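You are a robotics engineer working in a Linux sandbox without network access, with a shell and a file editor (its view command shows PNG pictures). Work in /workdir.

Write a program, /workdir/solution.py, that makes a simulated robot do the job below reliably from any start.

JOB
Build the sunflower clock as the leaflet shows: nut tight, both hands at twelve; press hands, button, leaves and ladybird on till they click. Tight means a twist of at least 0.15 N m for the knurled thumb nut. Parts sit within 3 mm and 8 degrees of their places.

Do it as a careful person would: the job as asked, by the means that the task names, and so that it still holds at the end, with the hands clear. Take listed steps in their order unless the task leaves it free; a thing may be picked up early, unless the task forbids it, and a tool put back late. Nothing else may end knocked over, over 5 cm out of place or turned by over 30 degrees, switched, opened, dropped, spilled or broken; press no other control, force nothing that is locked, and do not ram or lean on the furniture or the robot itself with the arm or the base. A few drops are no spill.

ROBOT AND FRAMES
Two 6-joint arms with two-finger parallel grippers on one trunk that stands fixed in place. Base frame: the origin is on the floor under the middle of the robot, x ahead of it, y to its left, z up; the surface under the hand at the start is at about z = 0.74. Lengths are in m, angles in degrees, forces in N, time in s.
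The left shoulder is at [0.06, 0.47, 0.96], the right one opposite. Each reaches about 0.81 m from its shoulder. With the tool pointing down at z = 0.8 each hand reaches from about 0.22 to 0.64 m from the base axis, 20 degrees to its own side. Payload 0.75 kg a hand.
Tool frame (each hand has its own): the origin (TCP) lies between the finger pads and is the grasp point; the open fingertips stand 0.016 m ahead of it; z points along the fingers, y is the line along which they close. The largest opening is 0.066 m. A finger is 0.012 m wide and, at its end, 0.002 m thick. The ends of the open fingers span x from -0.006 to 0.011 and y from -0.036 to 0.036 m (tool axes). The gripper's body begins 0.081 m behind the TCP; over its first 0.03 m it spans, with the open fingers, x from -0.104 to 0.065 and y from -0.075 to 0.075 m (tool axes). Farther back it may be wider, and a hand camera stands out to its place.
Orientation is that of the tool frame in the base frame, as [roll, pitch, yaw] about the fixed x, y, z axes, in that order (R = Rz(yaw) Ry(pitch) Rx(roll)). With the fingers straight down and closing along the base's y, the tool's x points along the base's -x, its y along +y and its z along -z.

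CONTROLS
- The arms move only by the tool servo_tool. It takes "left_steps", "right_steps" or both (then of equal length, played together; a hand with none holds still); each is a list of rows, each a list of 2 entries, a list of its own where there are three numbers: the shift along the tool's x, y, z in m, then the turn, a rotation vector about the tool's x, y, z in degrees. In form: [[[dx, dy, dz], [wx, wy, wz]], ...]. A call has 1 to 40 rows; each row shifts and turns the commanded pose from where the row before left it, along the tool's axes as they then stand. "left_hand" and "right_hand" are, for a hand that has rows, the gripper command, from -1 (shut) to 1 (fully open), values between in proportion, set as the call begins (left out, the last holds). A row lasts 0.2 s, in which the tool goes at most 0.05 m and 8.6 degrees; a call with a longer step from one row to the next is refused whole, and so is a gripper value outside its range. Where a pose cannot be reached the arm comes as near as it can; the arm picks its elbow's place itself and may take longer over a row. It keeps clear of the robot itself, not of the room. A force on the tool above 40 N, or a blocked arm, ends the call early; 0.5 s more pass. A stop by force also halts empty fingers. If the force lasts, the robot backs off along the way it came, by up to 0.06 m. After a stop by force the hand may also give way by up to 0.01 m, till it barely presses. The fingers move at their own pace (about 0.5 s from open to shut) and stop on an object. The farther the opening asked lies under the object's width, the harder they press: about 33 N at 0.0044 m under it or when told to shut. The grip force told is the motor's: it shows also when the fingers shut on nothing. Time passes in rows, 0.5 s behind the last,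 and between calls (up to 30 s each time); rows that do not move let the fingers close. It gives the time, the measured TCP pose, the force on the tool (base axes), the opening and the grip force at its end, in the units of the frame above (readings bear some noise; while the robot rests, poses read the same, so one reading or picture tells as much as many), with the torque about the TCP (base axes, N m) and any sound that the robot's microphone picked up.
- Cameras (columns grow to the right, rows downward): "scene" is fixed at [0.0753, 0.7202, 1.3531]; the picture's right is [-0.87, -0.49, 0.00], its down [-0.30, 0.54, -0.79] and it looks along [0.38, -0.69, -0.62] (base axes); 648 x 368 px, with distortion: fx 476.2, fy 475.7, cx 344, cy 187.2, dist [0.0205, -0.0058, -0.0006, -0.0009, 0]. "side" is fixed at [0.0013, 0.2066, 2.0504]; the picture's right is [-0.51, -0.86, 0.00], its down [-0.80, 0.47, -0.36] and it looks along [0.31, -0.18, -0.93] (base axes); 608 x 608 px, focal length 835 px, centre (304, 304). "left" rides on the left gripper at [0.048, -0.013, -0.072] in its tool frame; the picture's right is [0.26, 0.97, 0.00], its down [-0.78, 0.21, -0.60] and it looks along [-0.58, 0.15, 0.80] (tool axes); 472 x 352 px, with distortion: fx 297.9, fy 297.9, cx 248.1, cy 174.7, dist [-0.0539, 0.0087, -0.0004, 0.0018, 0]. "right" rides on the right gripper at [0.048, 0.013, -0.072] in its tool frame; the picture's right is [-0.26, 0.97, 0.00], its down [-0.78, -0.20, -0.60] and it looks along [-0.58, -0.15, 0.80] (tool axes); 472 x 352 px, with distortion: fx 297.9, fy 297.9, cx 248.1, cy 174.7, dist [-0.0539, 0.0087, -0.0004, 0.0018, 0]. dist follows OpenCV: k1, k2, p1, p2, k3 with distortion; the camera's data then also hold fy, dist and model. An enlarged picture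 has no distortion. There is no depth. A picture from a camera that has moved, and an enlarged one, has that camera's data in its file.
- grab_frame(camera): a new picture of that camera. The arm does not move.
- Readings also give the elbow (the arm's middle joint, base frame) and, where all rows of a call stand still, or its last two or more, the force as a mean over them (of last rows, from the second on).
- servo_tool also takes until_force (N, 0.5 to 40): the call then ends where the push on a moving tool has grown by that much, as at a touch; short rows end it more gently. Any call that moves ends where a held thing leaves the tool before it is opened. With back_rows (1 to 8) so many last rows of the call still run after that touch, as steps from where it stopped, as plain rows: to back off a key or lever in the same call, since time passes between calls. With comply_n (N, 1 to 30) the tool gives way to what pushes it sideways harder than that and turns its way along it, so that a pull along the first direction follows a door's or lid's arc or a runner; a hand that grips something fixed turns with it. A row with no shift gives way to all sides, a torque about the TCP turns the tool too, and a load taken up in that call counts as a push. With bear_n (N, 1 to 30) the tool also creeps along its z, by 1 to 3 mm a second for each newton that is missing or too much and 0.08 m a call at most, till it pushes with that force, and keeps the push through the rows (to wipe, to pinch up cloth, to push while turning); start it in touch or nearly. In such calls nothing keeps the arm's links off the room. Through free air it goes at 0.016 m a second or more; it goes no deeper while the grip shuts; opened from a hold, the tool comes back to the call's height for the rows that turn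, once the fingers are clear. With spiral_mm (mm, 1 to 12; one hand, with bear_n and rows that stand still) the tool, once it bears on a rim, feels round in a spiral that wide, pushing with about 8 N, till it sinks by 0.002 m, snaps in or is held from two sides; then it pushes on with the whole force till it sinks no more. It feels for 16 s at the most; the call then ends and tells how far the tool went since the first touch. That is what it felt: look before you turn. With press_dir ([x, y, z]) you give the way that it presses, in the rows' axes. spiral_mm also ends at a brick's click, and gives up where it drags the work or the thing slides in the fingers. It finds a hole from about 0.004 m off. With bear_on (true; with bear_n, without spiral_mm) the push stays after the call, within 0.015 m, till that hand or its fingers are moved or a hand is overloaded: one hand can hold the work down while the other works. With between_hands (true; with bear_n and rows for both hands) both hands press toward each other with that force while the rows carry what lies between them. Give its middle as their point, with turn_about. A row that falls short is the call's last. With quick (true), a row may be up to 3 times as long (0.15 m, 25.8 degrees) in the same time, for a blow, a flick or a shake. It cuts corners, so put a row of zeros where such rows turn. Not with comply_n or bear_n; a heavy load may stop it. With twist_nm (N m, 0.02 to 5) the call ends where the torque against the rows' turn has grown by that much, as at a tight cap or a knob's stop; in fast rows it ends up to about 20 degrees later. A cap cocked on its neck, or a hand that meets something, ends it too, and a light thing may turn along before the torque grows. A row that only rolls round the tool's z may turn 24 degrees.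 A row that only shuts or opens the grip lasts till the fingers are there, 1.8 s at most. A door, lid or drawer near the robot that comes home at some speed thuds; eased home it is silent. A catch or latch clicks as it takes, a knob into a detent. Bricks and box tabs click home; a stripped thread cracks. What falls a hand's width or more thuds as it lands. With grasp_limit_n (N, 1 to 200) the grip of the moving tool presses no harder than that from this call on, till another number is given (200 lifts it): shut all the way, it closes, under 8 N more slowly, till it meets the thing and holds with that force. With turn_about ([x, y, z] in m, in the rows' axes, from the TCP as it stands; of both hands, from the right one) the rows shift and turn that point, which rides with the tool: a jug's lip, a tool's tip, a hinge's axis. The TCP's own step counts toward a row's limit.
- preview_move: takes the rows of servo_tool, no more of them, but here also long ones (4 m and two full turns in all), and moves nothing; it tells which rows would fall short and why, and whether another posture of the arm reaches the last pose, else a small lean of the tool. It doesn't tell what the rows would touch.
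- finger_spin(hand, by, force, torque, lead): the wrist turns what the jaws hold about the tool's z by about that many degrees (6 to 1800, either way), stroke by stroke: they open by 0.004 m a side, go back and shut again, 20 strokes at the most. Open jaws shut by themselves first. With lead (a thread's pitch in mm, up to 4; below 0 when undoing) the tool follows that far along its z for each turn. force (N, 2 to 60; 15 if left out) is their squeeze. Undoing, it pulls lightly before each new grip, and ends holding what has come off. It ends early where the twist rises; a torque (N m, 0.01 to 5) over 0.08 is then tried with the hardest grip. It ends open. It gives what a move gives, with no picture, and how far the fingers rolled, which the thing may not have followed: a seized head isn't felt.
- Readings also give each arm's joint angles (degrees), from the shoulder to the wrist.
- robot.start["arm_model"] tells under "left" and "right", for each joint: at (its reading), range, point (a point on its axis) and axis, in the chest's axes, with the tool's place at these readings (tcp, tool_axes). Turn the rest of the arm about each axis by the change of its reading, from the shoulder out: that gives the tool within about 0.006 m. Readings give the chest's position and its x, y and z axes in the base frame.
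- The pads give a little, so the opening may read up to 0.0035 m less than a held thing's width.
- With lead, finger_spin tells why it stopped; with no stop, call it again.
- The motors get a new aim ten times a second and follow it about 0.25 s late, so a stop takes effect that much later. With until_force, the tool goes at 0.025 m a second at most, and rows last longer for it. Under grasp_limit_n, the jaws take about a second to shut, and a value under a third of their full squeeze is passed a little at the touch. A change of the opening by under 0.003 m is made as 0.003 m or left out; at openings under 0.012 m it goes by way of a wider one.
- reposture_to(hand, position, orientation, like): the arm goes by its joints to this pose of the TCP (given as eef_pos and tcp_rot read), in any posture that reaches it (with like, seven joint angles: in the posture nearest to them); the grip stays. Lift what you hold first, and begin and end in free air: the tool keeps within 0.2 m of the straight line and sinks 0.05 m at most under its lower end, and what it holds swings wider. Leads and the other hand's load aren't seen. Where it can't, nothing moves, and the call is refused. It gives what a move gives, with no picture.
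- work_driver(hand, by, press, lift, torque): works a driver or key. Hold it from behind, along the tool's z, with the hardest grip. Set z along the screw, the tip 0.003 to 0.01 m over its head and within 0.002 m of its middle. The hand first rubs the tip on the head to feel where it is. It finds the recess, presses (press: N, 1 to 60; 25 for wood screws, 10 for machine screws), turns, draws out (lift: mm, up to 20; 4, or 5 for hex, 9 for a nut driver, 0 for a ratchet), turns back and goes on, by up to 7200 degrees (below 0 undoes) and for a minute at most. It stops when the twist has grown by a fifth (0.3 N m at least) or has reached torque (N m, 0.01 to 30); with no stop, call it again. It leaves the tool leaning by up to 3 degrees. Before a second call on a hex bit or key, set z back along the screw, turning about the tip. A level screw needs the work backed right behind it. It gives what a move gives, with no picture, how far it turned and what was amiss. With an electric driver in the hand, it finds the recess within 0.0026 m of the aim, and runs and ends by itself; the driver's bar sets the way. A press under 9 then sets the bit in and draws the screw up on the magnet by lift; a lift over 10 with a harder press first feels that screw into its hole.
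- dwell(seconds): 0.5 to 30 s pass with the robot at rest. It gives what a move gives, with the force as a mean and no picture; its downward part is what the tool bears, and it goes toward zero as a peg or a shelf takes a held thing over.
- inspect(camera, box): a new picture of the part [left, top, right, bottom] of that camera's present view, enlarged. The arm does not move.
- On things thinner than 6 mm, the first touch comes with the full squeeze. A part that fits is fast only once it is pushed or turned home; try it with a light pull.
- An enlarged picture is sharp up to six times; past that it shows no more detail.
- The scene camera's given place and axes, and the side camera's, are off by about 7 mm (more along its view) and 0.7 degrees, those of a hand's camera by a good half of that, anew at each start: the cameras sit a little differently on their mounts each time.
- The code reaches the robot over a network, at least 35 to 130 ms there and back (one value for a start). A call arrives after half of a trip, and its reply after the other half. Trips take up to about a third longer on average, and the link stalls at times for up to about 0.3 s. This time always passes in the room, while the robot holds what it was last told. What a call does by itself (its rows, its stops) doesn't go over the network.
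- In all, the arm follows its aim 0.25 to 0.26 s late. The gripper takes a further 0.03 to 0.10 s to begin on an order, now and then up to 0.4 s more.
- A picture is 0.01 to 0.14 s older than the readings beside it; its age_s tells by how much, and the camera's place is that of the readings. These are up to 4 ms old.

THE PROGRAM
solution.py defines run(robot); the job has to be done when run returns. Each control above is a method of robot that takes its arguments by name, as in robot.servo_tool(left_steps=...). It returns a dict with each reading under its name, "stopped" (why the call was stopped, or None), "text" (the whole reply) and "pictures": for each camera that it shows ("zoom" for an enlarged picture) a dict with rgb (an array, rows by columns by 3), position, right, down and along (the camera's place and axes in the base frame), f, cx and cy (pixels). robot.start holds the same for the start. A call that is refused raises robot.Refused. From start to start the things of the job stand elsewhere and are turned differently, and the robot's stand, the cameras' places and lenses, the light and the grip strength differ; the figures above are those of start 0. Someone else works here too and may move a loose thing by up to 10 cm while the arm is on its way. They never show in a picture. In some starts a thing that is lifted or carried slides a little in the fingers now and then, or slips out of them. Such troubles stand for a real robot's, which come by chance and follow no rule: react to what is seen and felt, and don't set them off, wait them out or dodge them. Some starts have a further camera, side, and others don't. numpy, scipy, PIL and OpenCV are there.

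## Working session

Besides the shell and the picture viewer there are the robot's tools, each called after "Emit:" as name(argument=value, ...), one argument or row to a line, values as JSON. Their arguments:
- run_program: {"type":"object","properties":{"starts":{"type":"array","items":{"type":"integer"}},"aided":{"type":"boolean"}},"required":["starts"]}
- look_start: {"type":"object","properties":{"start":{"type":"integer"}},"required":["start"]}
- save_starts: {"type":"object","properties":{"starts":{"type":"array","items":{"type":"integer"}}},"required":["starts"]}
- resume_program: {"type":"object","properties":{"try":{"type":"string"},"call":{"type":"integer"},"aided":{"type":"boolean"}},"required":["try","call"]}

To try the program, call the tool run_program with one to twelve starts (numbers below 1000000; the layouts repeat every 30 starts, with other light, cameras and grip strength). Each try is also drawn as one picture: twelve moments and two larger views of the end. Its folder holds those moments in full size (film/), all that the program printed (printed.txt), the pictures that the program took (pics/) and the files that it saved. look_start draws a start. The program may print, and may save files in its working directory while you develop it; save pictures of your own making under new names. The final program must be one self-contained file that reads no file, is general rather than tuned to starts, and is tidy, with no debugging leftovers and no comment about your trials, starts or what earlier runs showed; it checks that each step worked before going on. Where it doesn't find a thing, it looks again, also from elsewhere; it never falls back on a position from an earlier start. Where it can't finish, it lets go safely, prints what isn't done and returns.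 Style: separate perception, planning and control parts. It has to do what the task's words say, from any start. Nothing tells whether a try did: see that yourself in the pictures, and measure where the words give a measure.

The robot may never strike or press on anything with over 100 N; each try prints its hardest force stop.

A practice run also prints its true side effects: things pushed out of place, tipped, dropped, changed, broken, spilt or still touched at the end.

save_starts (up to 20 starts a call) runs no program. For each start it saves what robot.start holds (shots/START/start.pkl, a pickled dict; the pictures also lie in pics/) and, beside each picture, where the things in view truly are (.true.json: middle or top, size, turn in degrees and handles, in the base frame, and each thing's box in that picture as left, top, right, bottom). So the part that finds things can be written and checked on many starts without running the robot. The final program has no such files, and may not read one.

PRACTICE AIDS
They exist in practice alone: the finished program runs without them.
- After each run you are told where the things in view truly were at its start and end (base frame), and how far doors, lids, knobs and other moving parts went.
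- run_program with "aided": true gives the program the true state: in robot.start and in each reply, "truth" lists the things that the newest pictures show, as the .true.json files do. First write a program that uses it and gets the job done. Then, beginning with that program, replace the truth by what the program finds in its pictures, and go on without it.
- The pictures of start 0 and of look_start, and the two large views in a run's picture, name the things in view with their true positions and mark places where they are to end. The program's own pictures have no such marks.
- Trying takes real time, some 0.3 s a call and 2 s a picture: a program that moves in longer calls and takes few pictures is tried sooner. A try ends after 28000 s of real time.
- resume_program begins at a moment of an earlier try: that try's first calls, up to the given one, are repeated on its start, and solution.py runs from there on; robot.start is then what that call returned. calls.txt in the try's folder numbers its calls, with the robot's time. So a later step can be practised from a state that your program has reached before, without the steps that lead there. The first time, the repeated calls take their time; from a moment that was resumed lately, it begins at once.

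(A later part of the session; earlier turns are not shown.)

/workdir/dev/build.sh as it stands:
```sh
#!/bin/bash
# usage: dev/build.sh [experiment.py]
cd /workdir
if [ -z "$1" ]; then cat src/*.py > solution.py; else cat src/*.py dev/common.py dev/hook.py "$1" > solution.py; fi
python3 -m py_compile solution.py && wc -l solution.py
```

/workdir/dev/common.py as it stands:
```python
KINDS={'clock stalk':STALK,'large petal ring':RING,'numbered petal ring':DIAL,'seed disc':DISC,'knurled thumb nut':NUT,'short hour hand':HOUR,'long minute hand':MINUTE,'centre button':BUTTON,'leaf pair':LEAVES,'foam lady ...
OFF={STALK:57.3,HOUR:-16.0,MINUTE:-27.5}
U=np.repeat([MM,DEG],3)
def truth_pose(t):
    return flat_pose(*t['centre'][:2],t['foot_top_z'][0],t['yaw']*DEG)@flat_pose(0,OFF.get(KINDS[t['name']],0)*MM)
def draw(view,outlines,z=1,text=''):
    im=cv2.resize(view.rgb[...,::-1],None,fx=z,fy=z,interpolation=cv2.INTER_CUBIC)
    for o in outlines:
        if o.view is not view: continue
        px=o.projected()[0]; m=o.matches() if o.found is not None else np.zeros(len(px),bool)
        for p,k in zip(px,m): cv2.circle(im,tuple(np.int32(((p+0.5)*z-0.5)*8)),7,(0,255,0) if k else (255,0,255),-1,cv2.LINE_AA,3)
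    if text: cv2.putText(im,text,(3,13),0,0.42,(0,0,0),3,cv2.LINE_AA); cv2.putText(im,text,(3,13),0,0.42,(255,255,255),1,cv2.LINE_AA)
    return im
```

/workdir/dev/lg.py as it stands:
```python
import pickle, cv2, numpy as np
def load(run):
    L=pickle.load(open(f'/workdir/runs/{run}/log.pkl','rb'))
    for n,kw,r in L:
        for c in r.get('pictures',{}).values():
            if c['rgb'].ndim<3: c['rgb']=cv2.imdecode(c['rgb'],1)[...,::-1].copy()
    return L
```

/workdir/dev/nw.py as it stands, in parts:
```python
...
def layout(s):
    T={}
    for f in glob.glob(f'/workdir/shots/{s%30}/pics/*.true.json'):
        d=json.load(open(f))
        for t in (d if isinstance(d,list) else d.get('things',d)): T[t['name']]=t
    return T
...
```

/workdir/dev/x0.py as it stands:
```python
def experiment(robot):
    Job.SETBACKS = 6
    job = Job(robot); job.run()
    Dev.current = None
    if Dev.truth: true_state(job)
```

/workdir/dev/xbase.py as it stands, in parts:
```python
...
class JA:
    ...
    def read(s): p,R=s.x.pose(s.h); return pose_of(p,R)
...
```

View /workdir/runs/043_start142/film.png

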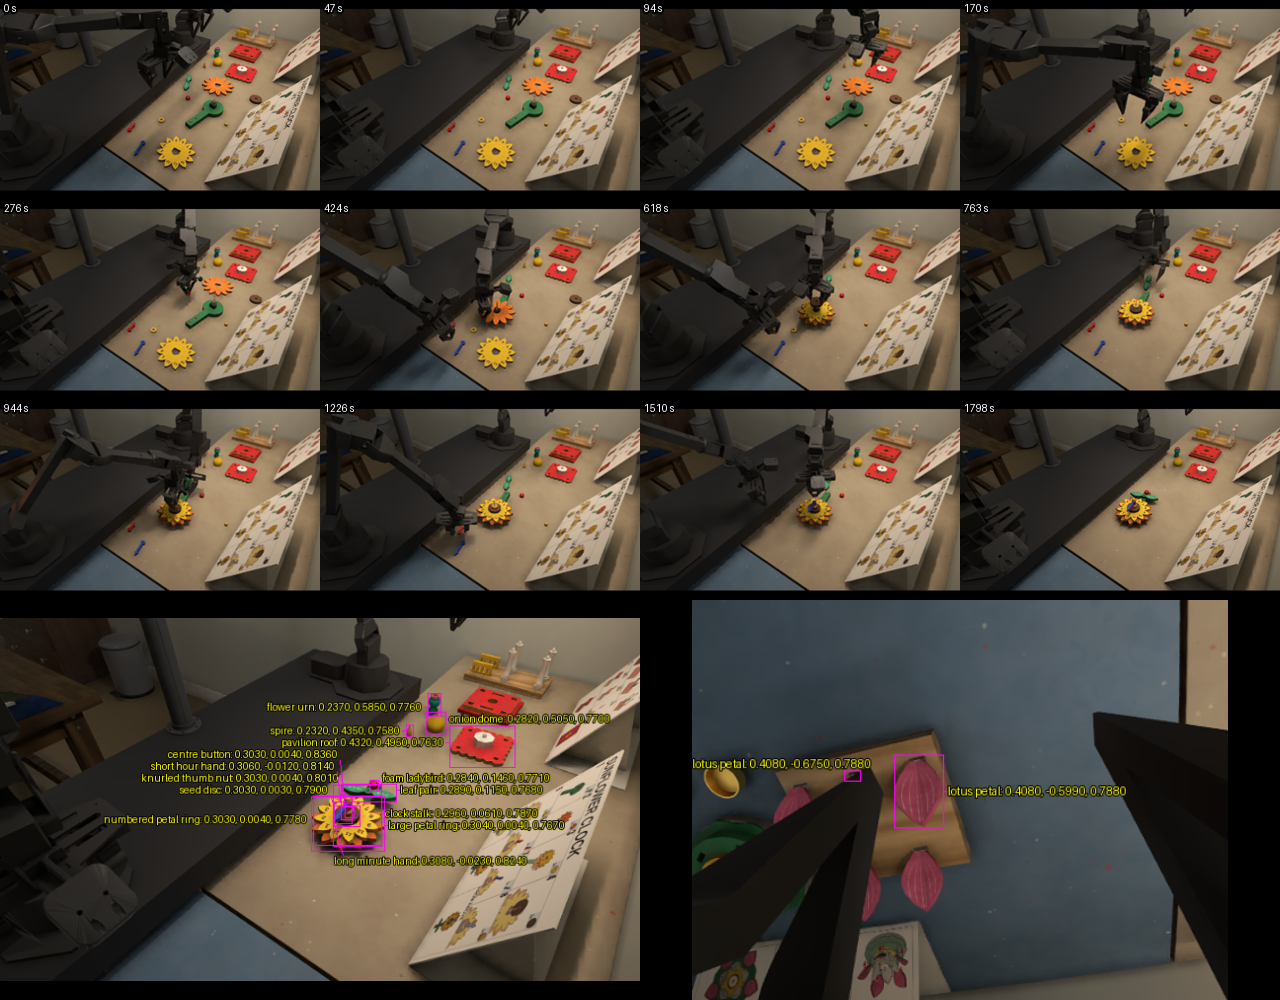

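```bash
cd /workdir; cat src/40_arm.py
```

```text
# =============================================================================
# Control: one arm with its hand and camera
# =============================================================================

def camera_pose(picture):
    return pose_of(picture['position'], nearest_rotation(np.c_[picture['right'], picture['down'], picture['along']]))


class Ear:
    """Tells by the sounds whether the part in work is clicked home: a snap says so, and a pop takes that back."""

    def __init__(self):
        self.last_sound = None

    @property
    def clicked(self):
        return self.last_sound in ('snap', 'click')

    def listen(self, reply):
        heard = ' '.join(line for line in reply['text'].splitlines() if 'heard' in line)
        for sound in re.findall('snap|click|pop', heard):
            self.last_sound = sound

    def forget(self):
        self.last_sound = None


class Arm:
    """Moves one hand to true poses.

    Each joint's reading has a bias. With that known, the readings give the anchor of the frame `tool`; fits to the
    pictures correct the rest. The joints also stay behind their command, which is learned from the moves themselves.
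    """
    PLAY = np.radians([0.11, 0.9, 0.33, 0.25, 0.25, 0.25])
    SAG = np.radians([0, 1.25, 0.25, 0, 0, 0])
    SPARE = np.radians([[1], [-1]])
    ROW_SHIFT, ROW_TURN, ROWS = 0.04, 7.5 * DEG, 40
    STILL = [[0, 0, 0], [0, 0, 0]]

    def __init__(self, robot, side, ear):
        start = robot.start
        self.robot, self.side, self.ear = robot, side, ear
        chest = pose_of(start['chest position'], nearest_rotation(np.array(start['chest axes']).T))
        self.kinematics = Kinematics(start['arm_model'][side], chest)
        lens = start['pictures'][side]
        self.focal, self.centre = lens['f'], np.array([lens['cx'], lens['cy']])
        self.picture_size = np.array(lens['rgb'].shape[1::-1])
        self.joints = self.kinematics.zero
        self.tool = Frame(np.eye(4))
        self.reset(np.zeros(6))
        self.camera = Frame(inverse(self.read_pose(start)) @ camera_pose(lens), self.tool)
        self.fingers = {s: Body([finger_shape(s), finger_root(s)], Frame(np.eye(4), self.tool)) for s in (-1, 1)}
        self.bodies = [Body([PALM], self.tool), *self.fingers.values()]
        self.note(start)
        self.lead, self.slack = -self.SAG, self.PLAY
        self.command = self.joints + self.lead

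    # -- readings -----------------------------------------------------------------------------------------------------

    def read_pose(self, reply):
        angles = reply[f'{self.side}_tcp_rot']
        return pose_of(reply[f'{self.side}_eef_pos'], Rotation.from_euler('xyz', angles, degrees=True).as_matrix())

    def note(self, reply):
        self.reply = reply
        self.ear.listen(reply)
        self.gap = reply[f'{self.side}_finger_gap']
        for side, finger in self.fingers.items():
            finger.frame.local = flat_pose(0, side * self.gap / 2)
        coarse = np.radians(reply[f'{self.side}_joint angles'])[self.kinematics.real]
        self.joints = self.kinematics.solve(self.read_pose(reply), coarse)
        self.tool.local, self.tool.anchor = self.true_pose(self.joints), self.kinematics.pose(self.joints + self.bias)

    def reset(self, bias):
        """Sets the bias and drops the correction, which holds only near the posture in which it was measured."""
        self.bias = bias
        self.tool.local = self.tool.anchor = self.kinematics.pose(self.joints + bias)

    def correction(self):
        return self.tool.local @ inverse(self.tool.anchor)

    def true_pose(self, joints):
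        return self.correction() @ self.kinematics.pose(joints + self.bias)

    def joints_for(self, pose, near=None):
        """The joint readings at which the tool truly has that pose, or comes nearest to it."""
        pose = inverse(self.correction()) @ pose
        near = self.kinematics.rough_posture(pose) if near is None else near + self.bias
        return self.kinematics.solve(pose, near, self.kinematics.limits + self.bias + self.SPARE) - self.bias

    def as_read(self, pose):
        """About how the tool's pose reads when it truly is that one."""
        joints = self.kinematics.rough_posture(pose)
        return self.kinematics.pose(joints - self.bias) @ inverse(self.kinematics.pose(joints)) @ pose

    @property
    def pose(self):
        return self.tool.local

    def picture(self, points=None):
        """A picture, taken at rest, that is enlarged to the given points."""
        self.note(self.robot.dwell(seconds=0.5))
        full = self.picture_size
        corner, size = np.zeros(2), full
        if points is not None:
            local = apply(inverse(self.camera.world()), points)
            pixels = self.centre + self.focal * local[:, :2] / np.maximum(local[:, 2:], 0.01)
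            low, high = np.clip([pixels.min(0), pixels.max(0)], 0, full)
            size = full * np.clip(((high - low) / full).max(), 1 / 6, 1)
            corner = np.clip((low + high - size) / 2, 0, full - size)
        box = [int(round(value)) for value in (*corner, *(corner + size))]
        return View(self.robot.inspect(camera=self.side, box=box)['pictures']['zoom'], self.camera)

    # -- moves --------------------------------------------------------------------------------------------------------

    def rows(self, commands, pace=1.0):
        """The rows that take the command through these joint angles, rounded as the robot does, lest errors add up."""
        rows, pose = [], self.kinematics.pose(self.command)
        for command in commands:
            step = step_between(pose, self.kinematics.pose(command))
            count = max(norm(step[:3]) / self.ROW_SHIFT, norm(step[3:]) / self.ROW_TURN,
                        np.abs(command - self.command).max() / self.ROW_TURN) / pace
            for joints in np.linspace(self.command, command, int(count) + 2)[1:]:
                step = step_between(pose, self.kinematics.pose(joints))
                rows.append([step[:3].round(4).tolist(), np.degrees(step[3:]).round(2).tolist()])
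                pose = nudge(pose, np.r_[rows[-1][0], np.radians(rows[-1][1])])
            self.command = command
        return rows

    def rebase(self, command):
        """Sets the command anew: rows go on from it, and the robot moves it when it presses or cannot reach."""
        pose, posture = self.kinematics.pose(command), np.array(self.reply[f'{self.side}_joint angles'], float)
        posture[self.kinematics.real] = np.degrees(command)
        angles = Rotation.from_matrix(pose[:3, :3]).as_euler('xyz', degrees=True)
        with contextlib.suppress(self.robot.Refused):
            self.note(self.robot.reposture_to(hand=self.side, position=pose[:3, 3].tolist(),
                                              orientation=angles.tolist(), like=posture.tolist()))
        self.command = command

    def play(self, rows, **options):
        """Plays the rows; returns whether they all ran as given."""
        for first in range(0, len(rows), self.ROWS):
            self.note(self.robot.servo_tool(**{f'{self.side}_steps': rows[first:first + self.ROWS]}, **options))
            if self.reply['stopped']:
                self.command = self.joints
                return False
            if 'out of reach' in self.reply['text']:
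                self.rebase(self.joints + self.lead)
                return False
        return True

    def follow(self, path, pace=1.0, free=True, **options):
        """Goes through these joint angles.

        A joint that is to move is commanded ahead by its slack; one that is not rests in the middle of it. In free
        air, what the joints fall short by is made up for next time.
        """
        commands, before, ways = [], self.joints, np.zeros(6)
        for joints in path:
            moving = np.abs(joints - before) > 0.04 * DEG
            ways, before = np.where(moving, np.sign(joints - before), ways), np.where(moving, joints, before)
            commands.append(joints + self.lead + ways * self.slack)
        ran = self.play(self.rows(commands, pace), **options)
        if ran and free:
            short = np.clip(path[-1] - self.joints, -DEG, DEG)
            self.lead = np.clip(self.lead + self.SAG + 0.4 * short, -0.7 * DEG, 0.7 * DEG) - self.SAG
            self.slack = np.clip(self.slack + 0.12 * short * ways, 0.6 * self.PLAY, 1.5 * self.PLAY)
        return ran

    def line(self, pose, start=None):
        """The joint angles along the straight way to the pose."""
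        path = [self.joints if start is None else start]
        origin = self.true_pose(path[0])
        step = step_between(origin, pose)
        for share in np.linspace(0, 1, int(norm(step[:3]) / 0.03) + 2)[1:]:
            path.append(self.joints_for(nudge(origin, step * share), path[-1]))
        return path[1:]

    def glide(self, pose, pace=1.0, free=True):
        return self.follow(self.line(pose), pace, free)

    # -- fine moves of a point that is given in the tool's frame ------------------------------------------------------

    def levers(self, point):
        """How the point moves with each joint."""
        pose, jacobian = self.kinematics.forward(self.joints + self.bias)
        return jacobian[:3] + np.cross(jacobian[3:].T, pose[:3, :3] @ point).T

    def dip_way(self, point):
        """How the point moves for each metre that the shoulder alone lowers it."""
        lever = self.levers(point)[:, 1]
        return -lever / lever[2]

    def dip(self, point, depth, free=True):
        """Lowers the point by the shoulder alone, which leaves out the scatter of the other joints."""
        self.follow([self.joints - np.eye(6)[1] * depth / self.levers(point)[2, 1]], 0.06, free)

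    def wrist_step(self, point, shift):
        """The step of the two wrist joints, which are the finest, that shifts the point sideways."""
        return np.r_[0, 0, 0, np.linalg.solve(self.levers(point)[:2, 3:5], shift[:2]), 0]

    def settle(self, goal, point, sideways, upward):
        """Brings the point to where the goal has it, within these tolerances, in as many moves as that takes."""
        for count in range(12):
            miss = apply(goal, point) - apply(self.pose, point)
            askew = norm(turn_vector(inverse(goal) @ self.pose)) > (1.5 + 0.2 * count) * DEG
            if askew or norm(miss[:2]) > 4 * MM or abs(miss[2]) > 12 * MM:
                self.glide(goal, 0.25)
            elif abs(miss[2]) > upward:
                self.dip(point, -miss[2])
            elif norm(miss[:2]) > sideways:
                self.follow([self.joints + self.wrist_step(point, miss)])
            else:
                return
            if self.reply['stopped']:
                return

    def feel(self, point, shift, reach, sink):
        """Rubs the point to and fro in a star about a shifted middle, under the push of a dip, till it has sunk."""
        middle, floor = self.command + self.wrist_step(point, shift), apply(self.pose, point)[2] - sink
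        for angle in np.array([0, 90, 45, 135]) * DEG:
            step = self.wrist_step(point, reach * heading(angle))
            step += np.sign(step) * self.slack
            self.play(self.rows([middle + share * step for share in (0, 1, 0, -1, 0)], 0.06))
            if self.reply['stopped'] or apply(self.pose, point)[2] < floor:
                return

    # -- turning, pressing and gripping -------------------------------------------------------------------------------

    def roll_to(self, angle, **options):
        """Rolls the hand to that reading of the last joint, while the wrist keeps the fingertips' middle in place."""
        count = int(abs(angle - self.joints[5]) / (0.97 * self.ROW_TURN)) + 1
        middle, path = apply(self.pose, FINGERTIPS), np.linspace(self.joints, np.r_[self.joints[:5], angle], count + 1)
        steps = [self.wrist_step(FINGERTIPS, middle - apply(self.true_pose(joints), FINGERTIPS)) for joints in path]
        self.follow((path + steps)[1:], free=False, **options)

    def press(self, force):
        """Presses straight down with that force, and lets up again."""
        lower = self.joints_for(shifted(self.pose, -MM * UP), self.joints)
        way = unit(step_between(self.kinematics.pose(self.joints), self.kinematics.pose(lower))[:3])
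        before = self.command
        self.play([self.STILL] * 15, bear_n=force, press_dir=way.tolist())
        self.rebase(before)

    def set_gap(self, gap):
        self.play([self.STILL] * 2, **{f'{self.side}_hand': float(np.clip(2 * gap / FULL_OPENING - 1, -1, 1))})

    def grip(self, force=200):
        self.play([self.STILL] * 2, **{f'{self.side}_hand': -1.0}, grasp_limit_n=force)
```

```bash
cd /workdir; awk '{print $4,$5,$6,$7}' runs/043_start142/calls.txt | sort | uniq -c; cat dev/hook.py | head -150
```

```text
    439 dwell   
    439 inspect   
     59 reposture_to   
    451 servo_tool   


# ---- development hook ----
import os, pickle, time, sys, traceback
np.set_printoptions(precision=2, suppress=True, linewidth=220)
class Dev:
    calls = 0; truth = {}; log = None; images = 0; job = None; overlays = True; shots = None
def note(*words):
    print(f'[{Dev.calls}]', *[f'{w:.2f}' if isinstance(w, float) else w for w in words], file=Dev.log, flush=True)
class Spy:
    def __init__(self, robot):
        self.robot = robot; self.start = robot.start; self.Refused = robot.Refused; self.absorb(robot.start)
    def absorb(self, r):
        for t in r.get('truth') or []: Dev.truth[t['name']] = dict(t, call=Dev.calls)
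    def __getattr__(self, name):
        def call(**kw):
            Dev.calls += 1
            r = getattr(self.robot, name)(**kw); self.absorb(r)
            if name == 'inspect' and Dev.shots is not None:
                Dev.shots.append(dict(r['pictures']['zoom'], rgb=cv2.imencode('.png', r['pictures']['zoom']['rgb'])[1]))
            if name == 'dwell' and Dev.shots is not None:
                Dev.shots.append({k: v for k, v in r.items() if k not in ('pictures', 'truth')})
            if name in ('dwell', 'inspect') and 'heard' in r['text']: note('  .', name, [l for l in r['text'].split('\n') if 'heard' in l])
            if name not in ('inspect', 'grab_frame', 'dwell'):
                side = kw.get('hand') or ('left' if 'left_steps' in kw else 'right')
                opts = {k: (round(v, 2) if isinstance(v, float) else v) for k, v in kw.items() if 'steps' not in k}
                extra = [l for l in r['text'].split('\n') if not l.startswith(('left_', 'right_', 'clock', 'chest', 'left joints', 'right joints'))]
                note('  .', name[:6], side[0], len(kw.get(side + '_steps', [])), opts or '', 't', r.get('clock'), 'F', r.get(side + '_contact_force'),
                     r.get(side + '_mean force', ''), 'M', r.get(side + '_moment'), 'gap', r.get(side + '_finger_gap') * 1e3, 'STOP ' + r['stopped'] if r['stopped'] else '', ' | '.join(extra))
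            return r
        return call
def _picture(fit, label):
    return np.hstack([draw(v, fit.outlines, 1, f'{Dev.calls} {label} ' + ' '.join(f'{fit.support(g, v)[0]:.2f}' for g in fit.groups)) for v in fit.views])
def _overlay(fit, label):
    Dev.images += 1
    if Dev.overlays: cv2.imwrite(f'ov/{Dev.calls:04d}_{Dev.images:04d}_{label}.jpg', _picture(fit, label), [1, 88])
_keep = Fit.keep
def _spy_keep(self, *a, **k):
    names = '+'.join(g[0].kind.name.split()[0] if hasattr(g[0], 'kind') else 'f' for g in self.groups)
    label = sys._getframe(1).f_code.co_name + '_' + names
    _overlay(self, label); shares = ' '.join(f'{self.support(g, v)[0]:.2f}' for v in self.views for g in self.groups)
    kept = _keep(self, *a, **k)
    note('  ~' if kept else '  ? FAILED', label, shares, 'tries', getattr(self, 'rounds', 0))
    return kept
Fit.keep = _spy_keep
_refine = Fit.refine
def _spy_refine(self, *a):
    self.rounds = getattr(self, 'rounds', 0) + 1
    return _refine(self, *a)
Fit.refine = _spy_refine
def _traced(cls, name):
    f = getattr(cls, name)
    def g(self, *a, **k):
        words = [x.kind.name if isinstance(x, Part) else x.name if isinstance(x, Kind) else x.side if isinstance(x, Arm) else
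                 f'{x.arm.side} tilt {np.arccos(-x.hold[2, 2]) / DEG:.0f} cost {x.cost:.1f}' if isinstance(x, Move) else '' for x in a]
        note('>>', name, *words)
        try: return f(self, *a, **k)
        except Setback as e:
            if not hasattr(e, 'told'): note('!! setback', name, e); e.told = True
            raise
    setattr(cls, name, g)
_follow = Arm.follow; MOVES = []
def _spy_follow(self, path, pace=1.0, free=True, **k):
    b, c = self.joints.copy(), self.command.copy(); ran = _follow(self, path, pace, free, **k)
    MOVES.append(dict(call=Dev.calls, side=self.side, before=b, c0=c, path=np.array(path), command=self.command.copy(), after=self.joints.copy(), free=free, ran=ran, pace=pace, lead=self.lead.copy()))
    return ran
Arm.follow = _spy_follow
def compare(job, kinds=None):
    for name, t in Dev.truth.items():
        if name in KINDS and (kinds is None or KINDS[name] in kinds):
            p = job.scene.parts.get(KINDS[name])
            if p is None: note('   missing', name); continue
            d = step_between(truth_pose(t), p.pose) / U; per = p.kind.period
            note('   ', name, f'cert {p.certainty:.2f}', (p.pose[:3, 3] - truth_pose(t)[:3, 3]) / MM, f'{wrap(d[5], per) if per else 0:.1f}', 'at', t['call'], t['centre'], t['foot_top_z'], 'tilt', t['tilt'])
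import io
def dumps(thing):
    solids = {id(k.solids): i for i, k in enumerate(KIT)}
    class P(pickle.Pickler):
        def persistent_id(self, o):
            if isinstance(o, Kind): return ('kind', KIT.index(o))
            if isinstance(o, list) and id(o) in solids: return ('solids', solids[id(o)])
            if isinstance(o, Spy) or type(o).__name__ == 'Replay': return ('robot', 0)
            if isinstance(o, ColourView): return ('none', 0)
            if isinstance(o, type) and o.__name__ == 'Refused': return ('refused', 0)
            if isinstance(o, dict) and 'clock' in o and 'text' in o: return ('reply', repr({k: v for k, v in o.items() if k in ('stopped', 'text')}))
            if isinstance(o, type) and globals().get(o.__name__) is o and o.__module__ == Job.__module__: return ('class', o.__name__)
        def reducer_override(self, o):
            if type(o).__module__ == Job.__module__ and not isinstance(o, type) and not callable(o): return (object.__new__, (type(o),), o.__dict__)
            return NotImplemented
    f = io.BytesIO(); P(f).dump(thing); return f.getvalue()
def loads(data, robot):
    class Q(pickle.Unpickler):
        def persistent_load(self, k):
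            return {'kind': lambda: KIT[k[1]], 'solids': lambda: KIT[k[1]].solids, 'robot': lambda: robot, 'none': lambda: None, 'refused': lambda: robot.Refused, 'reply': lambda: eval(k[1]), 'class': lambda: globals()[k[1]]}[k[0]]()
    return Q(io.BytesIO(data)).load()
def checkpoint(job, name):
    open(f'state_{Dev.calls:04d}_{name}.pkl', 'wb').write(dumps(job))
def restore(path, robot):
    Dev.calls = int(os.path.basename(path).split('_')[1])
    return loads(open(path, 'rb').read(), robot)
def _recorded(name):
    f = getattr(Scene, name)
    def g(self, *a, **k):
        if Dev.shots is not None: return f(self, *a, **k)
        state = dumps((self, a, k)); Dev.shots = []; first = Dev.calls + 1
        try: return f(self, *a, **k)
        finally:
            what = next((x.kind.name.split()[0] for x in a if isinstance(x, Part)), '')
            pickle.dump((name, state, Dev.shots, dict(Dev.truth)), open(f'rec/{first:04d}_{name}_{what}.pkl', 'wb')); Dev.shots = None
    setattr(Scene, name, g)
def _after(cls, name, fn):
    f = getattr(cls, name)
    def g(self, *a, **k):
        try: return f(self, *a, **k)
        finally: fn(self, *a)
    setattr(cls, name, g)
def true_state(job):
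    job.handler.arms[0].robot.grab_frame(camera='scene')
    T = {KINDS[n]: t for n, t in Dev.truth.items() if n in KINDS}
    if STALK not in T: return
    S = truth_pose(T[STALK]); note('   truth stalk', S[:3, 3] / MM, yaw_of(S) / DEG, 'tilt', T[STALK]['tilt'], 'mine', job.scene.stalk.pose[:3, 3] / MM, yaw_of(job.scene.stalk.pose) / DEG)
    for k in STEPS:
        if k in T:
            r = inverse(S) @ truth_pose(T[k]); p = job.scene.parts[k]
            if r[2, 3] > 5 * MM or T[k]['tilt'] > 3 or not p.loose:
                if k is Dev.current or Dev.current is None: note('   truth', k.name, r[:3, 3] / MM, f'{yaw_of(r) / DEG:.1f}', 'tilt', T[k]['tilt'], 'age', Dev.calls - T[k]['call'], 'mine', p.frame.local[:3, 3] / MM, f'{yaw_of(p.frame.local) / DEG:.1f} {tilt_of(p.frame.local) / DEG:.1f}')
def _stepped(job, kind):
    Dev.current = kind
    if Dev.truth: true_state(job)
    if sys.exc_info()[0] is None:
        checkpoint(job, kind.name.split()[0] + ('_tight' if kind is NUT and job.tight else ''))
def _surveyed(h):
    if Dev.truth: h.arms[0].robot.grab_frame(camera='scene')
    words = []
    for k, p in h.scene.parts.items():
        t = next((t for n, t in Dev.truth.items() if KINDS.get(n) is k), None)
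        if p.loose: words.append(f'{k.name[:4]} {p.certainty:.2f}' + (f'/{norm((p.pose - truth_pose(t))[:3, 3]) / MM:.0f}' if t else ''))
    note('   found', *words, 'offsets', *[np.degrees(a.bias).round(1) for a in h.arms])
def run(robot):
    os.makedirs('ov', exist_ok=True); os.makedirs('rec', exist_ok=True); Dev.log = open('log.txt', 'w'); t0 = time.time()
    for cls, names in ((Handler, 'survey take set_down drag relay place_stalk let_go post_lookout inspect_seat'), (Job, 'step'), (Fitting, 'aim lower release push_from_above'), (Tightening, 'stroke')):
        for name in names.split(): _traced(cls, name)
    _after(Job, 'step', _stepped); _after(Handler, 'survey', _surveyed)
    _after(Fitting, 'look', lambda f, *a: note('   at', (f.offset() / U).round(1), f'h {f.height() / MM:.1f}', 'corr', *[(step_between(a.tool.anchor, a.pose) / U).round(1) for a in (f.arm, f.observer)]))
    _after(Fitting, 'pass_gate', lambda f, g: note(f'   gate {g / MM:.0f} end'))
    _after(Arm, 'settle', lambda a, goal, point, *t: note('   settled', ((apply(a.pose, point) - apply(goal, point)) / MM).round(1), f'{norm(turn_vector(inverse(goal) @ a.pose)) / DEG:.1f}'))
    _after(Scene, 'add', lambda s, g: g.maybe_aloft and note('   aloft', g.part.kind.name, f'{g.certainty:.2f}', ((inverse(s.stalk.pose) @ g.place())[:3, 3] / MM).round(1), f'yaw {yaw_of(inverse(s.stalk.pose) @ g.place()) / DEG:.0f} tilt {tilt_of(g.place()) / DEG:.0f}'))
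    _after(Arm, 'feel', lambda a, *t: note('   felt'))
    _after(Scene, 'find_on_post', lambda s, arms, p: note('   on post', (p.frame.local[:3, 3] / MM).round(1), f'yaw {yaw_of(p.frame.local) / DEG:.1f} tilt {tilt_of(p.frame.local) / DEG:.1f}'))
    _after(Tightening, 'look', lambda t: note('   nut', (t.nut.frame.local[:3, 3] / MM).round(1), 'tool', (step_between(t.round_nut(yaw_of(t.turner.pose @ HANGING)), t.turner.pose) / U).round(1)))
```

```bash
cd /workdir; cat > tmp/g44.py <<'E'
exec(open('/workdir/dev/nw.py').read())
for s in range(30):
    T=layout(s)
    near=[(n.split()[-2]+' '+n.split()[-1],round(t['centre'][0],3),round(t['yaw'])) for n,t in T.items() if n in KINDS and t['centre'][0]<0.245]
    print(s,near)
E
python3 tmp/g44.py; dev/build.sh dev/x0.py
```

```text
0 []
1 []
2 []
3 [('leaf pair', 0.238, -108)]
4 []
5 []
6 []
7 []
8 []
9 []
10 [('hour hand', 0.237, 114)]
11 []
12 [('centre button', 0.231, -16)]
13 []
14 [('centre button', 0.234, 159)]
15 []
16 []
17 []
18 []
19 []
20 []
21 []
22 [('hour hand', 0.2, 7), ('leaf pair', 0.231, -80)]
23 []
24 []
25 []
26 []
27 []
28 []
29 []
2674 solution.py
```

Emit:
run_program(
  starts=[142,2002,2032,2062,2092,2122,2152,2182],
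  aided=true,
)

```text
start 142: the program ran to its end; ended at 1796 s after 1451 calls; force stops 0; side effects: none; picture: runs/044_start142/film.png
truly, at the start (base frame, m): clock stalk middle [0.418, 0.078, 0.787], turned -15.0 degrees; large petal ring middle [0.376, 0.309, 0.745], turned -169.0 degrees; numbered petal ring middle [0.422, -0.157, 0.745], turned -178.0 degrees; seed disc middle [0.573, 0.315, 0.746], turned 120.0 degrees; knurled thumb nut middle [0.279, -0.055, 0.745], turned 174.0 degrees; short hour hand middle [0.2, -0.159, 0.745], turned 7.0 degrees; long minute hand middle [0.296, -0.221, 0.745], turned -169.0 degrees; centre button middle [0.521, 0.083, 0.747], turned -73.0 degrees; leaf pair middle [0.231, 0.246, 0.746], turned -80.0 degrees; foam ladybird middle [0.299, 0.137, 0.749], turned -146.0 degrees; leaflet middle [0.665, 0.007, 0.873], turned -91.0 degrees; spire middle [0.232, 0.435, 0.758], turned -90.0 degrees
truly, at the end (base frame, m): clock stalk middle [0.307, 0.061, 0.787], turned -166.0 degrees; large petal ring middle [0.32, 0.005, 0.767], turned -165.0 degrees; numbered petal ring middle [0.32, 0.005, 0.778], turned -166.0 degrees; seed disc middle [0.321, 0.005, 0.79], turned -24.0 degrees; knurled thumb nut middle [0.321, 0.006, 0.801], turned 59.0 degrees; short hour hand middle [0.325, -0.01, 0.814], turned -165.0 degrees; long minute hand middle [0.328, -0.021, 0.824], turned -166.0 degrees; centre button middle [0.321, 0.006, 0.836], turned 0.0 degrees; leaf pair middle [0.293, 0.115, 0.768], turned -168.0 degrees; foam ladybird middle [0.286, 0.145, 0.771], turned -93.0 degrees; onion dome middle [0.282, 0.505, 0.77], turned -90.0 degrees; lotus petal middle [0.408, -0.599, 0.788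], turned -90.0 degrees; flower urn middle [0.237, 0.585, 0.776], turned -90.0 degrees; spire middle [0.232, 0.435, 0.758], turned -90.0 degrees; pavilion roof middle [0.432, 0.495, 0.763], turned -86.0 degrees; lotus petal middle [0.528, -0.633, 0.788], turned -90.0 degrees
The clock is built.
calls 1451 real 2104 cpu 214

start 2002: the program ran to its end; ended at 1649 s after 1397 calls; force stops 0; side effects: none; picture: runs/044_start2002/film.png
truly, at the start (base frame, m): clock stalk middle [0.418, 0.078, 0.787], turned -15.0 degrees; large petal ring middle [0.376, 0.309, 0.745], turned -169.0 degrees; numbered petal ring middle [0.422, -0.157, 0.745], turned -178.0 degrees; seed disc middle [0.573, 0.315, 0.746], turned 120.0 degrees; knurled thumb nut middle [0.279, -0.055, 0.745], turned 174.0 degrees; short hour hand middle [0.2, -0.159, 0.745], turned 7.0 degrees; long minute hand middle [0.296, -0.221, 0.745], turned -169.0 degrees; centre button middle [0.521, 0.083, 0.747], turned -73.0 degrees; leaf pair middle [0.231, 0.246, 0.746], turned -80.0 degrees; foam ladybird middle [0.299, 0.137, 0.749], turned -146.0 degrees; leaflet middle [0.665, 0.007, 0.873], turned -91.0 degrees; spire middle [0.232, 0.435, 0.758], turned -90.0 degrees
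truly, at the end (base frame, m): clock stalk middle [0.305, 0.058, 0.787], turned -166.0 degrees; large petal ring middle [0.318, 0.002, 0.767], turned -166.0 degrees; numbered petal ring middle [0.318, 0.002, 0.778], turned -167.0 degrees; seed disc middle [0.317, 0.003, 0.79], turned 129.0 degrees; knurled thumb nut middle [0.318, 0.003, 0.801], turned 82.0 degrees; short hour hand middle [0.322, -0.013, 0.814], turned -167.0 degrees; long minute hand middle [0.325, -0.024, 0.824], turned -167.0 degrees; centre button middle [0.318, 0.003, 0.836], turned 28.0 degrees; leaf pair middle [0.291, 0.112, 0.768], turned -167.0 degrees; foam ladybird middle [0.284, 0.143, 0.771], turned -34.0 degrees; onion dome middle [0.282, 0.505, 0.77], turned -90.0 degrees; lotus petal middle [0.408, -0.599, 0.788], turned -90.0 degrees; flower urn middle [0.237, 0.585, 0.776], turned -90.0 degrees; spire middle [0.232, 0.435, 0.758], turned -90.0 degrees; lotus petal middle [0.408, -0.675, 0.788], turned -90.0 degrees; pavilion roof middle [0.432, 0.495, 0.763], turned -86.0 degrees
The clock is built.
calls 1397 real 1930 cpu 184

start 2032: the program ran to its end; ended at 1937 s after 1679 calls; force stops 0; side effects: none; picture: runs/044_start2032/film.png
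truly, at the start (base frame, m): clock stalk middle [0.418, 0.078, 0.787], turned -15.0 degrees; large petal ring middle [0.376, 0.309, 0.745], turned -169.0 degrees; numbered petal ring middle [0.422, -0.157, 0.745], turned -178.0 degrees; seed disc middle [0.573, 0.315, 0.746], turned 120.0 degrees; knurled thumb nut middle [0.279, -0.055, 0.745], turned 174.0 degrees; short hour hand middle [0.2, -0.159, 0.745], turned 7.0 degrees; long minute hand middle [0.296, -0.221, 0.745], turned -169.0 degrees; centre button middle [0.521, 0.083, 0.747], turned -73.0 degrees; leaf pair middle [0.231, 0.246, 0.746], turned -80.0 degrees; foam ladybird middle [0.299, 0.137, 0.749], turned -146.0 degrees; leaflet middle [0.665, 0.007, 0.873], turned -91.0 degrees; spire middle [0.232, 0.435, 0.758], turned -90.0 degrees; pavilion roof middle [0.432, 0.495, 0.763], turned -86.0 degrees; onion dome middle [0.282, 0.505, 0.77], turned -90.0 degrees
truly, at the end (base frame, m): clock stalk middle [0.299, 0.063, 0.787], turned -169.0 degrees; large petal ring middle [0.31, 0.006, 0.767], turned -169.0 degrees; numbered petal ring middle [0.31, 0.006, 0.778], turned -169.0 degrees; seed disc middle [0.31, 0.006, 0.79], turned -171.0 degrees; knurled thumb nut middle [0.31, 0.007, 0.801], turned -129.0 degrees; short hour hand middle [0.313, -0.009, 0.814], turned -169.0 degrees; long minute hand middle [0.315, -0.02, 0.824], turned -169.0 degrees; centre button middle [0.31, 0.007, 0.836], turned -47.0 degrees; leaf pair middle [0.289, 0.117, 0.768], turned 10.0 degrees; foam ladybird middle [0.284, 0.148, 0.771], turned -39.0 degrees; onion dome middle [0.282, 0.505, 0.77], turned -90.0 degrees; lotus petal middle [0.408, -0.599, 0.788], turned -90.0 degrees; flower urn middle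 [0.237, 0.585, 0.776], turned -90.0 degrees; spire middle [0.232, 0.435, 0.758], turned -90.0 degrees; lotus petal middle [0.408, -0.675, 0.788], turned -90.0 degrees; pavilion roof middle [0.432, 0.495, 0.763], turned -86.0 degrees
Setback: the leaf pair has slid.
The clock is built.
calls 1679 real 2143 cpu 260

start 2062: the program ran to its end; ended at 1641 s after 1397 calls; force stops 0; side effects: none; picture: runs/044_start2062/film.png
truly, at the start (base frame, m): clock stalk middle [0.418, 0.078, 0.787], turned -15.0 degrees; large petal ring middle [0.376, 0.309, 0.745], turned -169.0 degrees; numbered petal ring middle [0.422, -0.157, 0.745], turned -178.0 degrees; seed disc middle [0.573, 0.315, 0.746], turned 120.0 degrees; knurled thumb nut middle [0.279, -0.055, 0.745], turned 174.0 degrees; short hour hand middle [0.2, -0.159, 0.745], turned 7.0 degrees; long minute hand middle [0.296, -0.221, 0.745], turned -169.0 degrees; centre button middle [0.521, 0.083, 0.747], turned -73.0 degrees; leaf pair middle [0.231, 0.246, 0.746], turned -80.0 degrees; foam ladybird middle [0.299, 0.137, 0.749], turned -146.0 degrees; leaflet middle [0.665, 0.007, 0.873], turned -91.0 degrees; spire middle [0.232, 0.435, 0.758], turned -90.0 degrees; pavilion roof middle [0.432, 0.495, 0.763], turned -86.0 degrees
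truly, at the end (base frame, m): clock stalk middle [0.294, 0.057, 0.787], turned -170.0 degrees; large petal ring middle [0.304, 0.001, 0.767], turned -170.0 degrees; numbered petal ring middle [0.304, 0.001, 0.778], turned -170.0 degrees; seed disc middle [0.303, 0.001, 0.79], turned -73.0 degrees; knurled thumb nut middle [0.303, 0.0, 0.801], turned -171.0 degrees; short hour hand middle [0.306, -0.015, 0.814], turned -170.0 degrees; long minute hand middle [0.308, -0.027, 0.824], turned -170.0 degrees; centre button middle [0.303, 0.0, 0.836], turned 10.0 degrees; leaf pair middle [0.284, 0.111, 0.768], turned -171.0 degrees; foam ladybird middle [0.279, 0.142, 0.771], turned -43.0 degrees; lotus petal middle [0.408, -0.599, 0.788], turned -90.0 degrees; onion dome middle [0.282, 0.505, 0.77], turned -90.0 degrees; flower urn middle [0.237, 0.585, 0.776], turned -90.0 degrees; spire middle [0.232, 0.435, 0.758], turned -90.0 degrees; lotus petal middle [0.408, -0.675, 0.788], turned -90.0 degrees; pavilion roof middle [0.432, 0.495, 0.763], turned -86.0 degrees
The clock is built.
calls 1397 real 2020 cpu 215

start 2092: the program ran to its end; ended at 2010 s after 1792 calls; force stops 1, the hardest at 40 N; side effects: none; picture: runs/044_start2092/film.png
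truly, at the start (base frame, m): clock stalk middle [0.418, 0.078, 0.787], turned -15.0 degrees; large petal ring middle [0.376, 0.309, 0.745], turned -169.0 degrees; numbered petal ring middle [0.422, -0.157, 0.745], turned -178.0 degrees; seed disc middle [0.573, 0.315, 0.746], turned 120.0 degrees; knurled thumb nut middle [0.279, -0.055, 0.745], turned 174.0 degrees; short hour hand middle [0.2, -0.159, 0.745], turned 7.0 degrees; long minute hand middle [0.296, -0.221, 0.745], turned -169.0 degrees; centre button middle [0.521, 0.083, 0.747], turned -73.0 degrees; leaf pair middle [0.231, 0.246, 0.746], turned -80.0 degrees; foam ladybird middle [0.299, 0.137, 0.749], turned -146.0 degrees; spire middle [0.232, 0.435, 0.758], turned -90.0 degrees; leaflet middle [0.665, 0.007, 0.873], turned -91.0 degrees; onion dome middle [0.282, 0.505, 0.77], turned -90.0 degrees
truly, at the end (base frame, m): clock stalk middle [0.291, 0.07, 0.787], turned -169.0 degrees; large petal ring middle [0.302, 0.013, 0.767], turned -171.0 degrees; numbered petal ring middle [0.302, 0.013, 0.778], turned -169.0 degrees; seed disc middle [0.302, 0.013, 0.79], turned -33.0 degrees; knurled thumb nut middle [0.303, 0.014, 0.801], turned -86.0 degrees; short hour hand middle [0.305, -0.002, 0.814], turned -169.0 degrees; long minute hand middle [0.308, -0.013, 0.824], turned -169.0 degrees; centre button middle [0.303, 0.014, 0.836], turned -42.0 degrees; leaf pair middle [0.28, 0.124, 0.768], turned -169.0 degrees; foam ladybird middle [0.274, 0.155, 0.771], turned -97.0 degrees; onion dome middle [0.282, 0.505, 0.77], turned -90.0 degrees; flower urn middle [0.237, 0.585, 0.776], turned -90.0 degrees; lotus petal middle [0.408, -0.599, 0.788], turned -90.0 degrees; spire middle [0.232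, 0.435, 0.758], turned -90.0 degrees; lotus petal middle [0.408, -0.675, 0.788], turned -90.0 degrees; pavilion roof middle [0.432, 0.495, 0.763], turned -86.0 degrees
Setback: the large petal ring is lost from sight.
The clock is built.
calls 1792 real 2220 cpu 253

start 2122: the program ran to its end; ended at 1852 s after 1457 calls; force stops 0; side effects: none; picture: runs/044_start2122/film.png
truly, at the start (base frame, m): clock stalk middle [0.418, 0.078, 0.787], turned -15.0 degrees; large petal ring middle [0.376, 0.309, 0.745], turned -169.0 degrees; numbered petal ring middle [0.422, -0.157, 0.745], turned -178.0 degrees; seed disc middle [0.573, 0.315, 0.746], turned 120.0 degrees; knurled thumb nut middle [0.279, -0.055, 0.745], turned 174.0 degrees; short hour hand middle [0.2, -0.159, 0.745], turned 7.0 degrees; long minute hand middle [0.296, -0.221, 0.745], turned -169.0 degrees; centre button middle [0.521, 0.083, 0.747], turned -73.0 degrees; leaf pair middle [0.231, 0.246, 0.746], turned -80.0 degrees; foam ladybird middle [0.299, 0.137, 0.749], turned -146.0 degrees; leaflet middle [0.665, 0.007, 0.873], turned -91.0 degrees; spire middle [0.232, 0.435, 0.758], turned -90.0 degrees
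truly, at the end (base frame, m): clock stalk middle [0.307, 0.058, 0.787], turned -166.0 degrees; large petal ring middle [0.321, 0.002, 0.767], turned -162.0 degrees; numbered petal ring middle [0.321, 0.002, 0.778], turned -162.0 degrees; seed disc middle [0.321, 0.003, 0.79], turned -91.0 degrees; knurled thumb nut middle [0.321, 0.002, 0.801], turned 84.0 degrees; short hour hand middle [0.325, -0.013, 0.814], turned -165.0 degrees; long minute hand middle [0.329, -0.024, 0.824], turned -164.0 degrees; centre button middle [0.321, 0.002, 0.836], turned 165.0 degrees; leaf pair middle [0.293, 0.111, 0.768], turned 14.0 degrees; foam ladybird middle [0.285, 0.142, 0.771], turned -50.0 degrees; lotus petal middle [0.408, -0.599, 0.788], turned -90.0 degrees; onion dome middle [0.282, 0.505, 0.77], turned -90.0 degrees; flower urn middle [0.237, 0.585, 0.776], turned -90.0 degrees; spire middle [0.232, 0.435, 0.758], turned -90.0 degrees; lotus petal middle [0.408, -0.675, 0.788], turned -90.0 degrees; pavilion roof middle [0.432, 0.495, 0.763], turned -86.0 degrees
The clock is built.
calls 1457 real 2017 cpu 203

start 2152: the program ran to its end; ended at 1864 s after 1633 calls; force stops 0; side effects: none; picture: runs/044_start2152/film.png
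truly, at the start (base frame, m): clock stalk middle [0.418, 0.078, 0.787], turned -15.0 degrees; large petal ring middle [0.376, 0.309, 0.745], turned -169.0 degrees; numbered petal ring middle [0.422, -0.157, 0.745], turned -178.0 degrees; seed disc middle [0.573, 0.315, 0.746], turned 120.0 degrees; knurled thumb nut middle [0.279, -0.055, 0.745], turned 174.0 degrees; short hour hand middle [0.2, -0.159, 0.745], turned 7.0 degrees; long minute hand middle [0.296, -0.221, 0.745], turned -169.0 degrees; centre button middle [0.521, 0.083, 0.747], turned -73.0 degrees; leaf pair middle [0.231, 0.246, 0.746], turned -80.0 degrees; foam ladybird middle [0.299, 0.137, 0.749], turned -146.0 degrees; leaflet middle [0.665, 0.007, 0.873], turned -91.0 degrees; spire middle [0.232, 0.435, 0.758], turned -90.0 degrees
truly, at the end (base frame, m): clock stalk middle [0.3, 0.067, 0.787], turned -167.0 degrees; large petal ring middle [0.312, 0.01, 0.767], turned -168.0 degrees; numbered petal ring middle [0.312, 0.01, 0.778], turned -167.0 degrees; seed disc middle [0.312, 0.01, 0.79], turned -39.0 degrees; knurled thumb nut middle [0.312, 0.011, 0.801], turned 21.0 degrees; short hour hand middle [0.316, -0.005, 0.814], turned -168.0 degrees; long minute hand middle [0.318, -0.016, 0.824], turned -167.0 degrees; centre button middle [0.312, 0.011, 0.836], turned -165.0 degrees; leaf pair middle [0.288, 0.12, 0.768], turned -169.0 degrees; foam ladybird middle [0.281, 0.151, 0.771], turned -100.0 degrees; onion dome middle [0.282, 0.505, 0.77], turned -90.0 degrees; lotus petal middle [0.408, -0.599, 0.788], turned -90.0 degrees; flower urn middle [0.237, 0.585, 0.776], turned -90.0 degrees; spire middle [0.232, 0.435, 0.758], turned -90.0 degrees; lotus petal middle [0.408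, -0.675, 0.788], turned -90.0 degrees; pavilion roof middle [0.432, 0.495, 0.763], turned -86.0 degrees
Setback: the hour hand is lost from sight.
The clock is built.
calls 1633 real 2220 cpu 229

start 2182: the program ran to its end; ended at 1610 s after 1337 calls; force stops 0; side effects: none; picture: runs/044_start2182/film.png
truly, at the start (base frame, m): clock stalk middle [0.418, 0.078, 0.787], turned -15.0 degrees; large petal ring middle [0.376, 0.309, 0.745], turned -169.0 degrees; numbered petal ring middle [0.422, -0.157, 0.745], turned -178.0 degrees; seed disc middle [0.573, 0.315, 0.746], turned 120.0 degrees; knurled thumb nut middle [0.279, -0.055, 0.745], turned 174.0 degrees; short hour hand middle [0.2, -0.159, 0.745], turned 7.0 degrees; long minute hand middle [0.296, -0.221, 0.745], turned -169.0 degrees; centre button middle [0.521, 0.083, 0.747], turned -73.0 degrees; leaf pair middle [0.231, 0.246, 0.746], turned -80.0 degrees; foam ladybird middle [0.299, 0.137, 0.749], turned -146.0 degrees; spire middle [0.232, 0.435, 0.758], turned -90.0 degrees; leaflet middle [0.665, 0.007, 0.873], turned -91.0 degrees; pavilion roof middle [0.432, 0.495, 0.763], turned -86.0 degrees; onion dome middle [0.282, 0.505, 0.77], turned -90.0 degrees
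truly, at the end (base frame, m): clock stalk middle [0.296, 0.055, 0.787], turned -169.0 degrees; large petal ring middle [0.307, -0.001, 0.767], turned -167.0 degrees; numbered petal ring middle [0.307, -0.002, 0.778], turned -168.0 degrees; seed disc middle [0.307, -0.002, 0.79], turned -53.0 degrees; knurled thumb nut middle [0.307, -0.001, 0.801], turned 79.0 degrees; short hour hand middle [0.31, -0.017, 0.814], turned -168.0 degrees; long minute hand middle [0.313, -0.028, 0.824], turned -168.0 degrees; centre button middle [0.307, -0.001, 0.836], turned 28.0 degrees; leaf pair middle [0.286, 0.109, 0.768], turned -170.0 degrees; foam ladybird middle [0.28, 0.14, 0.771], turned -36.0 degrees; lotus petal middle [0.408, -0.599, 0.788], turned -90.0 degrees; onion dome middle [0.282, 0.505, 0.77], turned -90.0 degrees; flower urn middle [0.237, 0.585, 0.776], turned -90.0 degrees; spire middle [0.232, 0.435, 0.758], turned -90.0 degrees; pavilion roof middle [0.432, 0.495, 0.763], turned -86.0 degrees; lotus petal middle [0.528, -0.633, 0.788], turned -90.0 degrees
The clock is built.
calls 1337 real 1951 cpu 209
```

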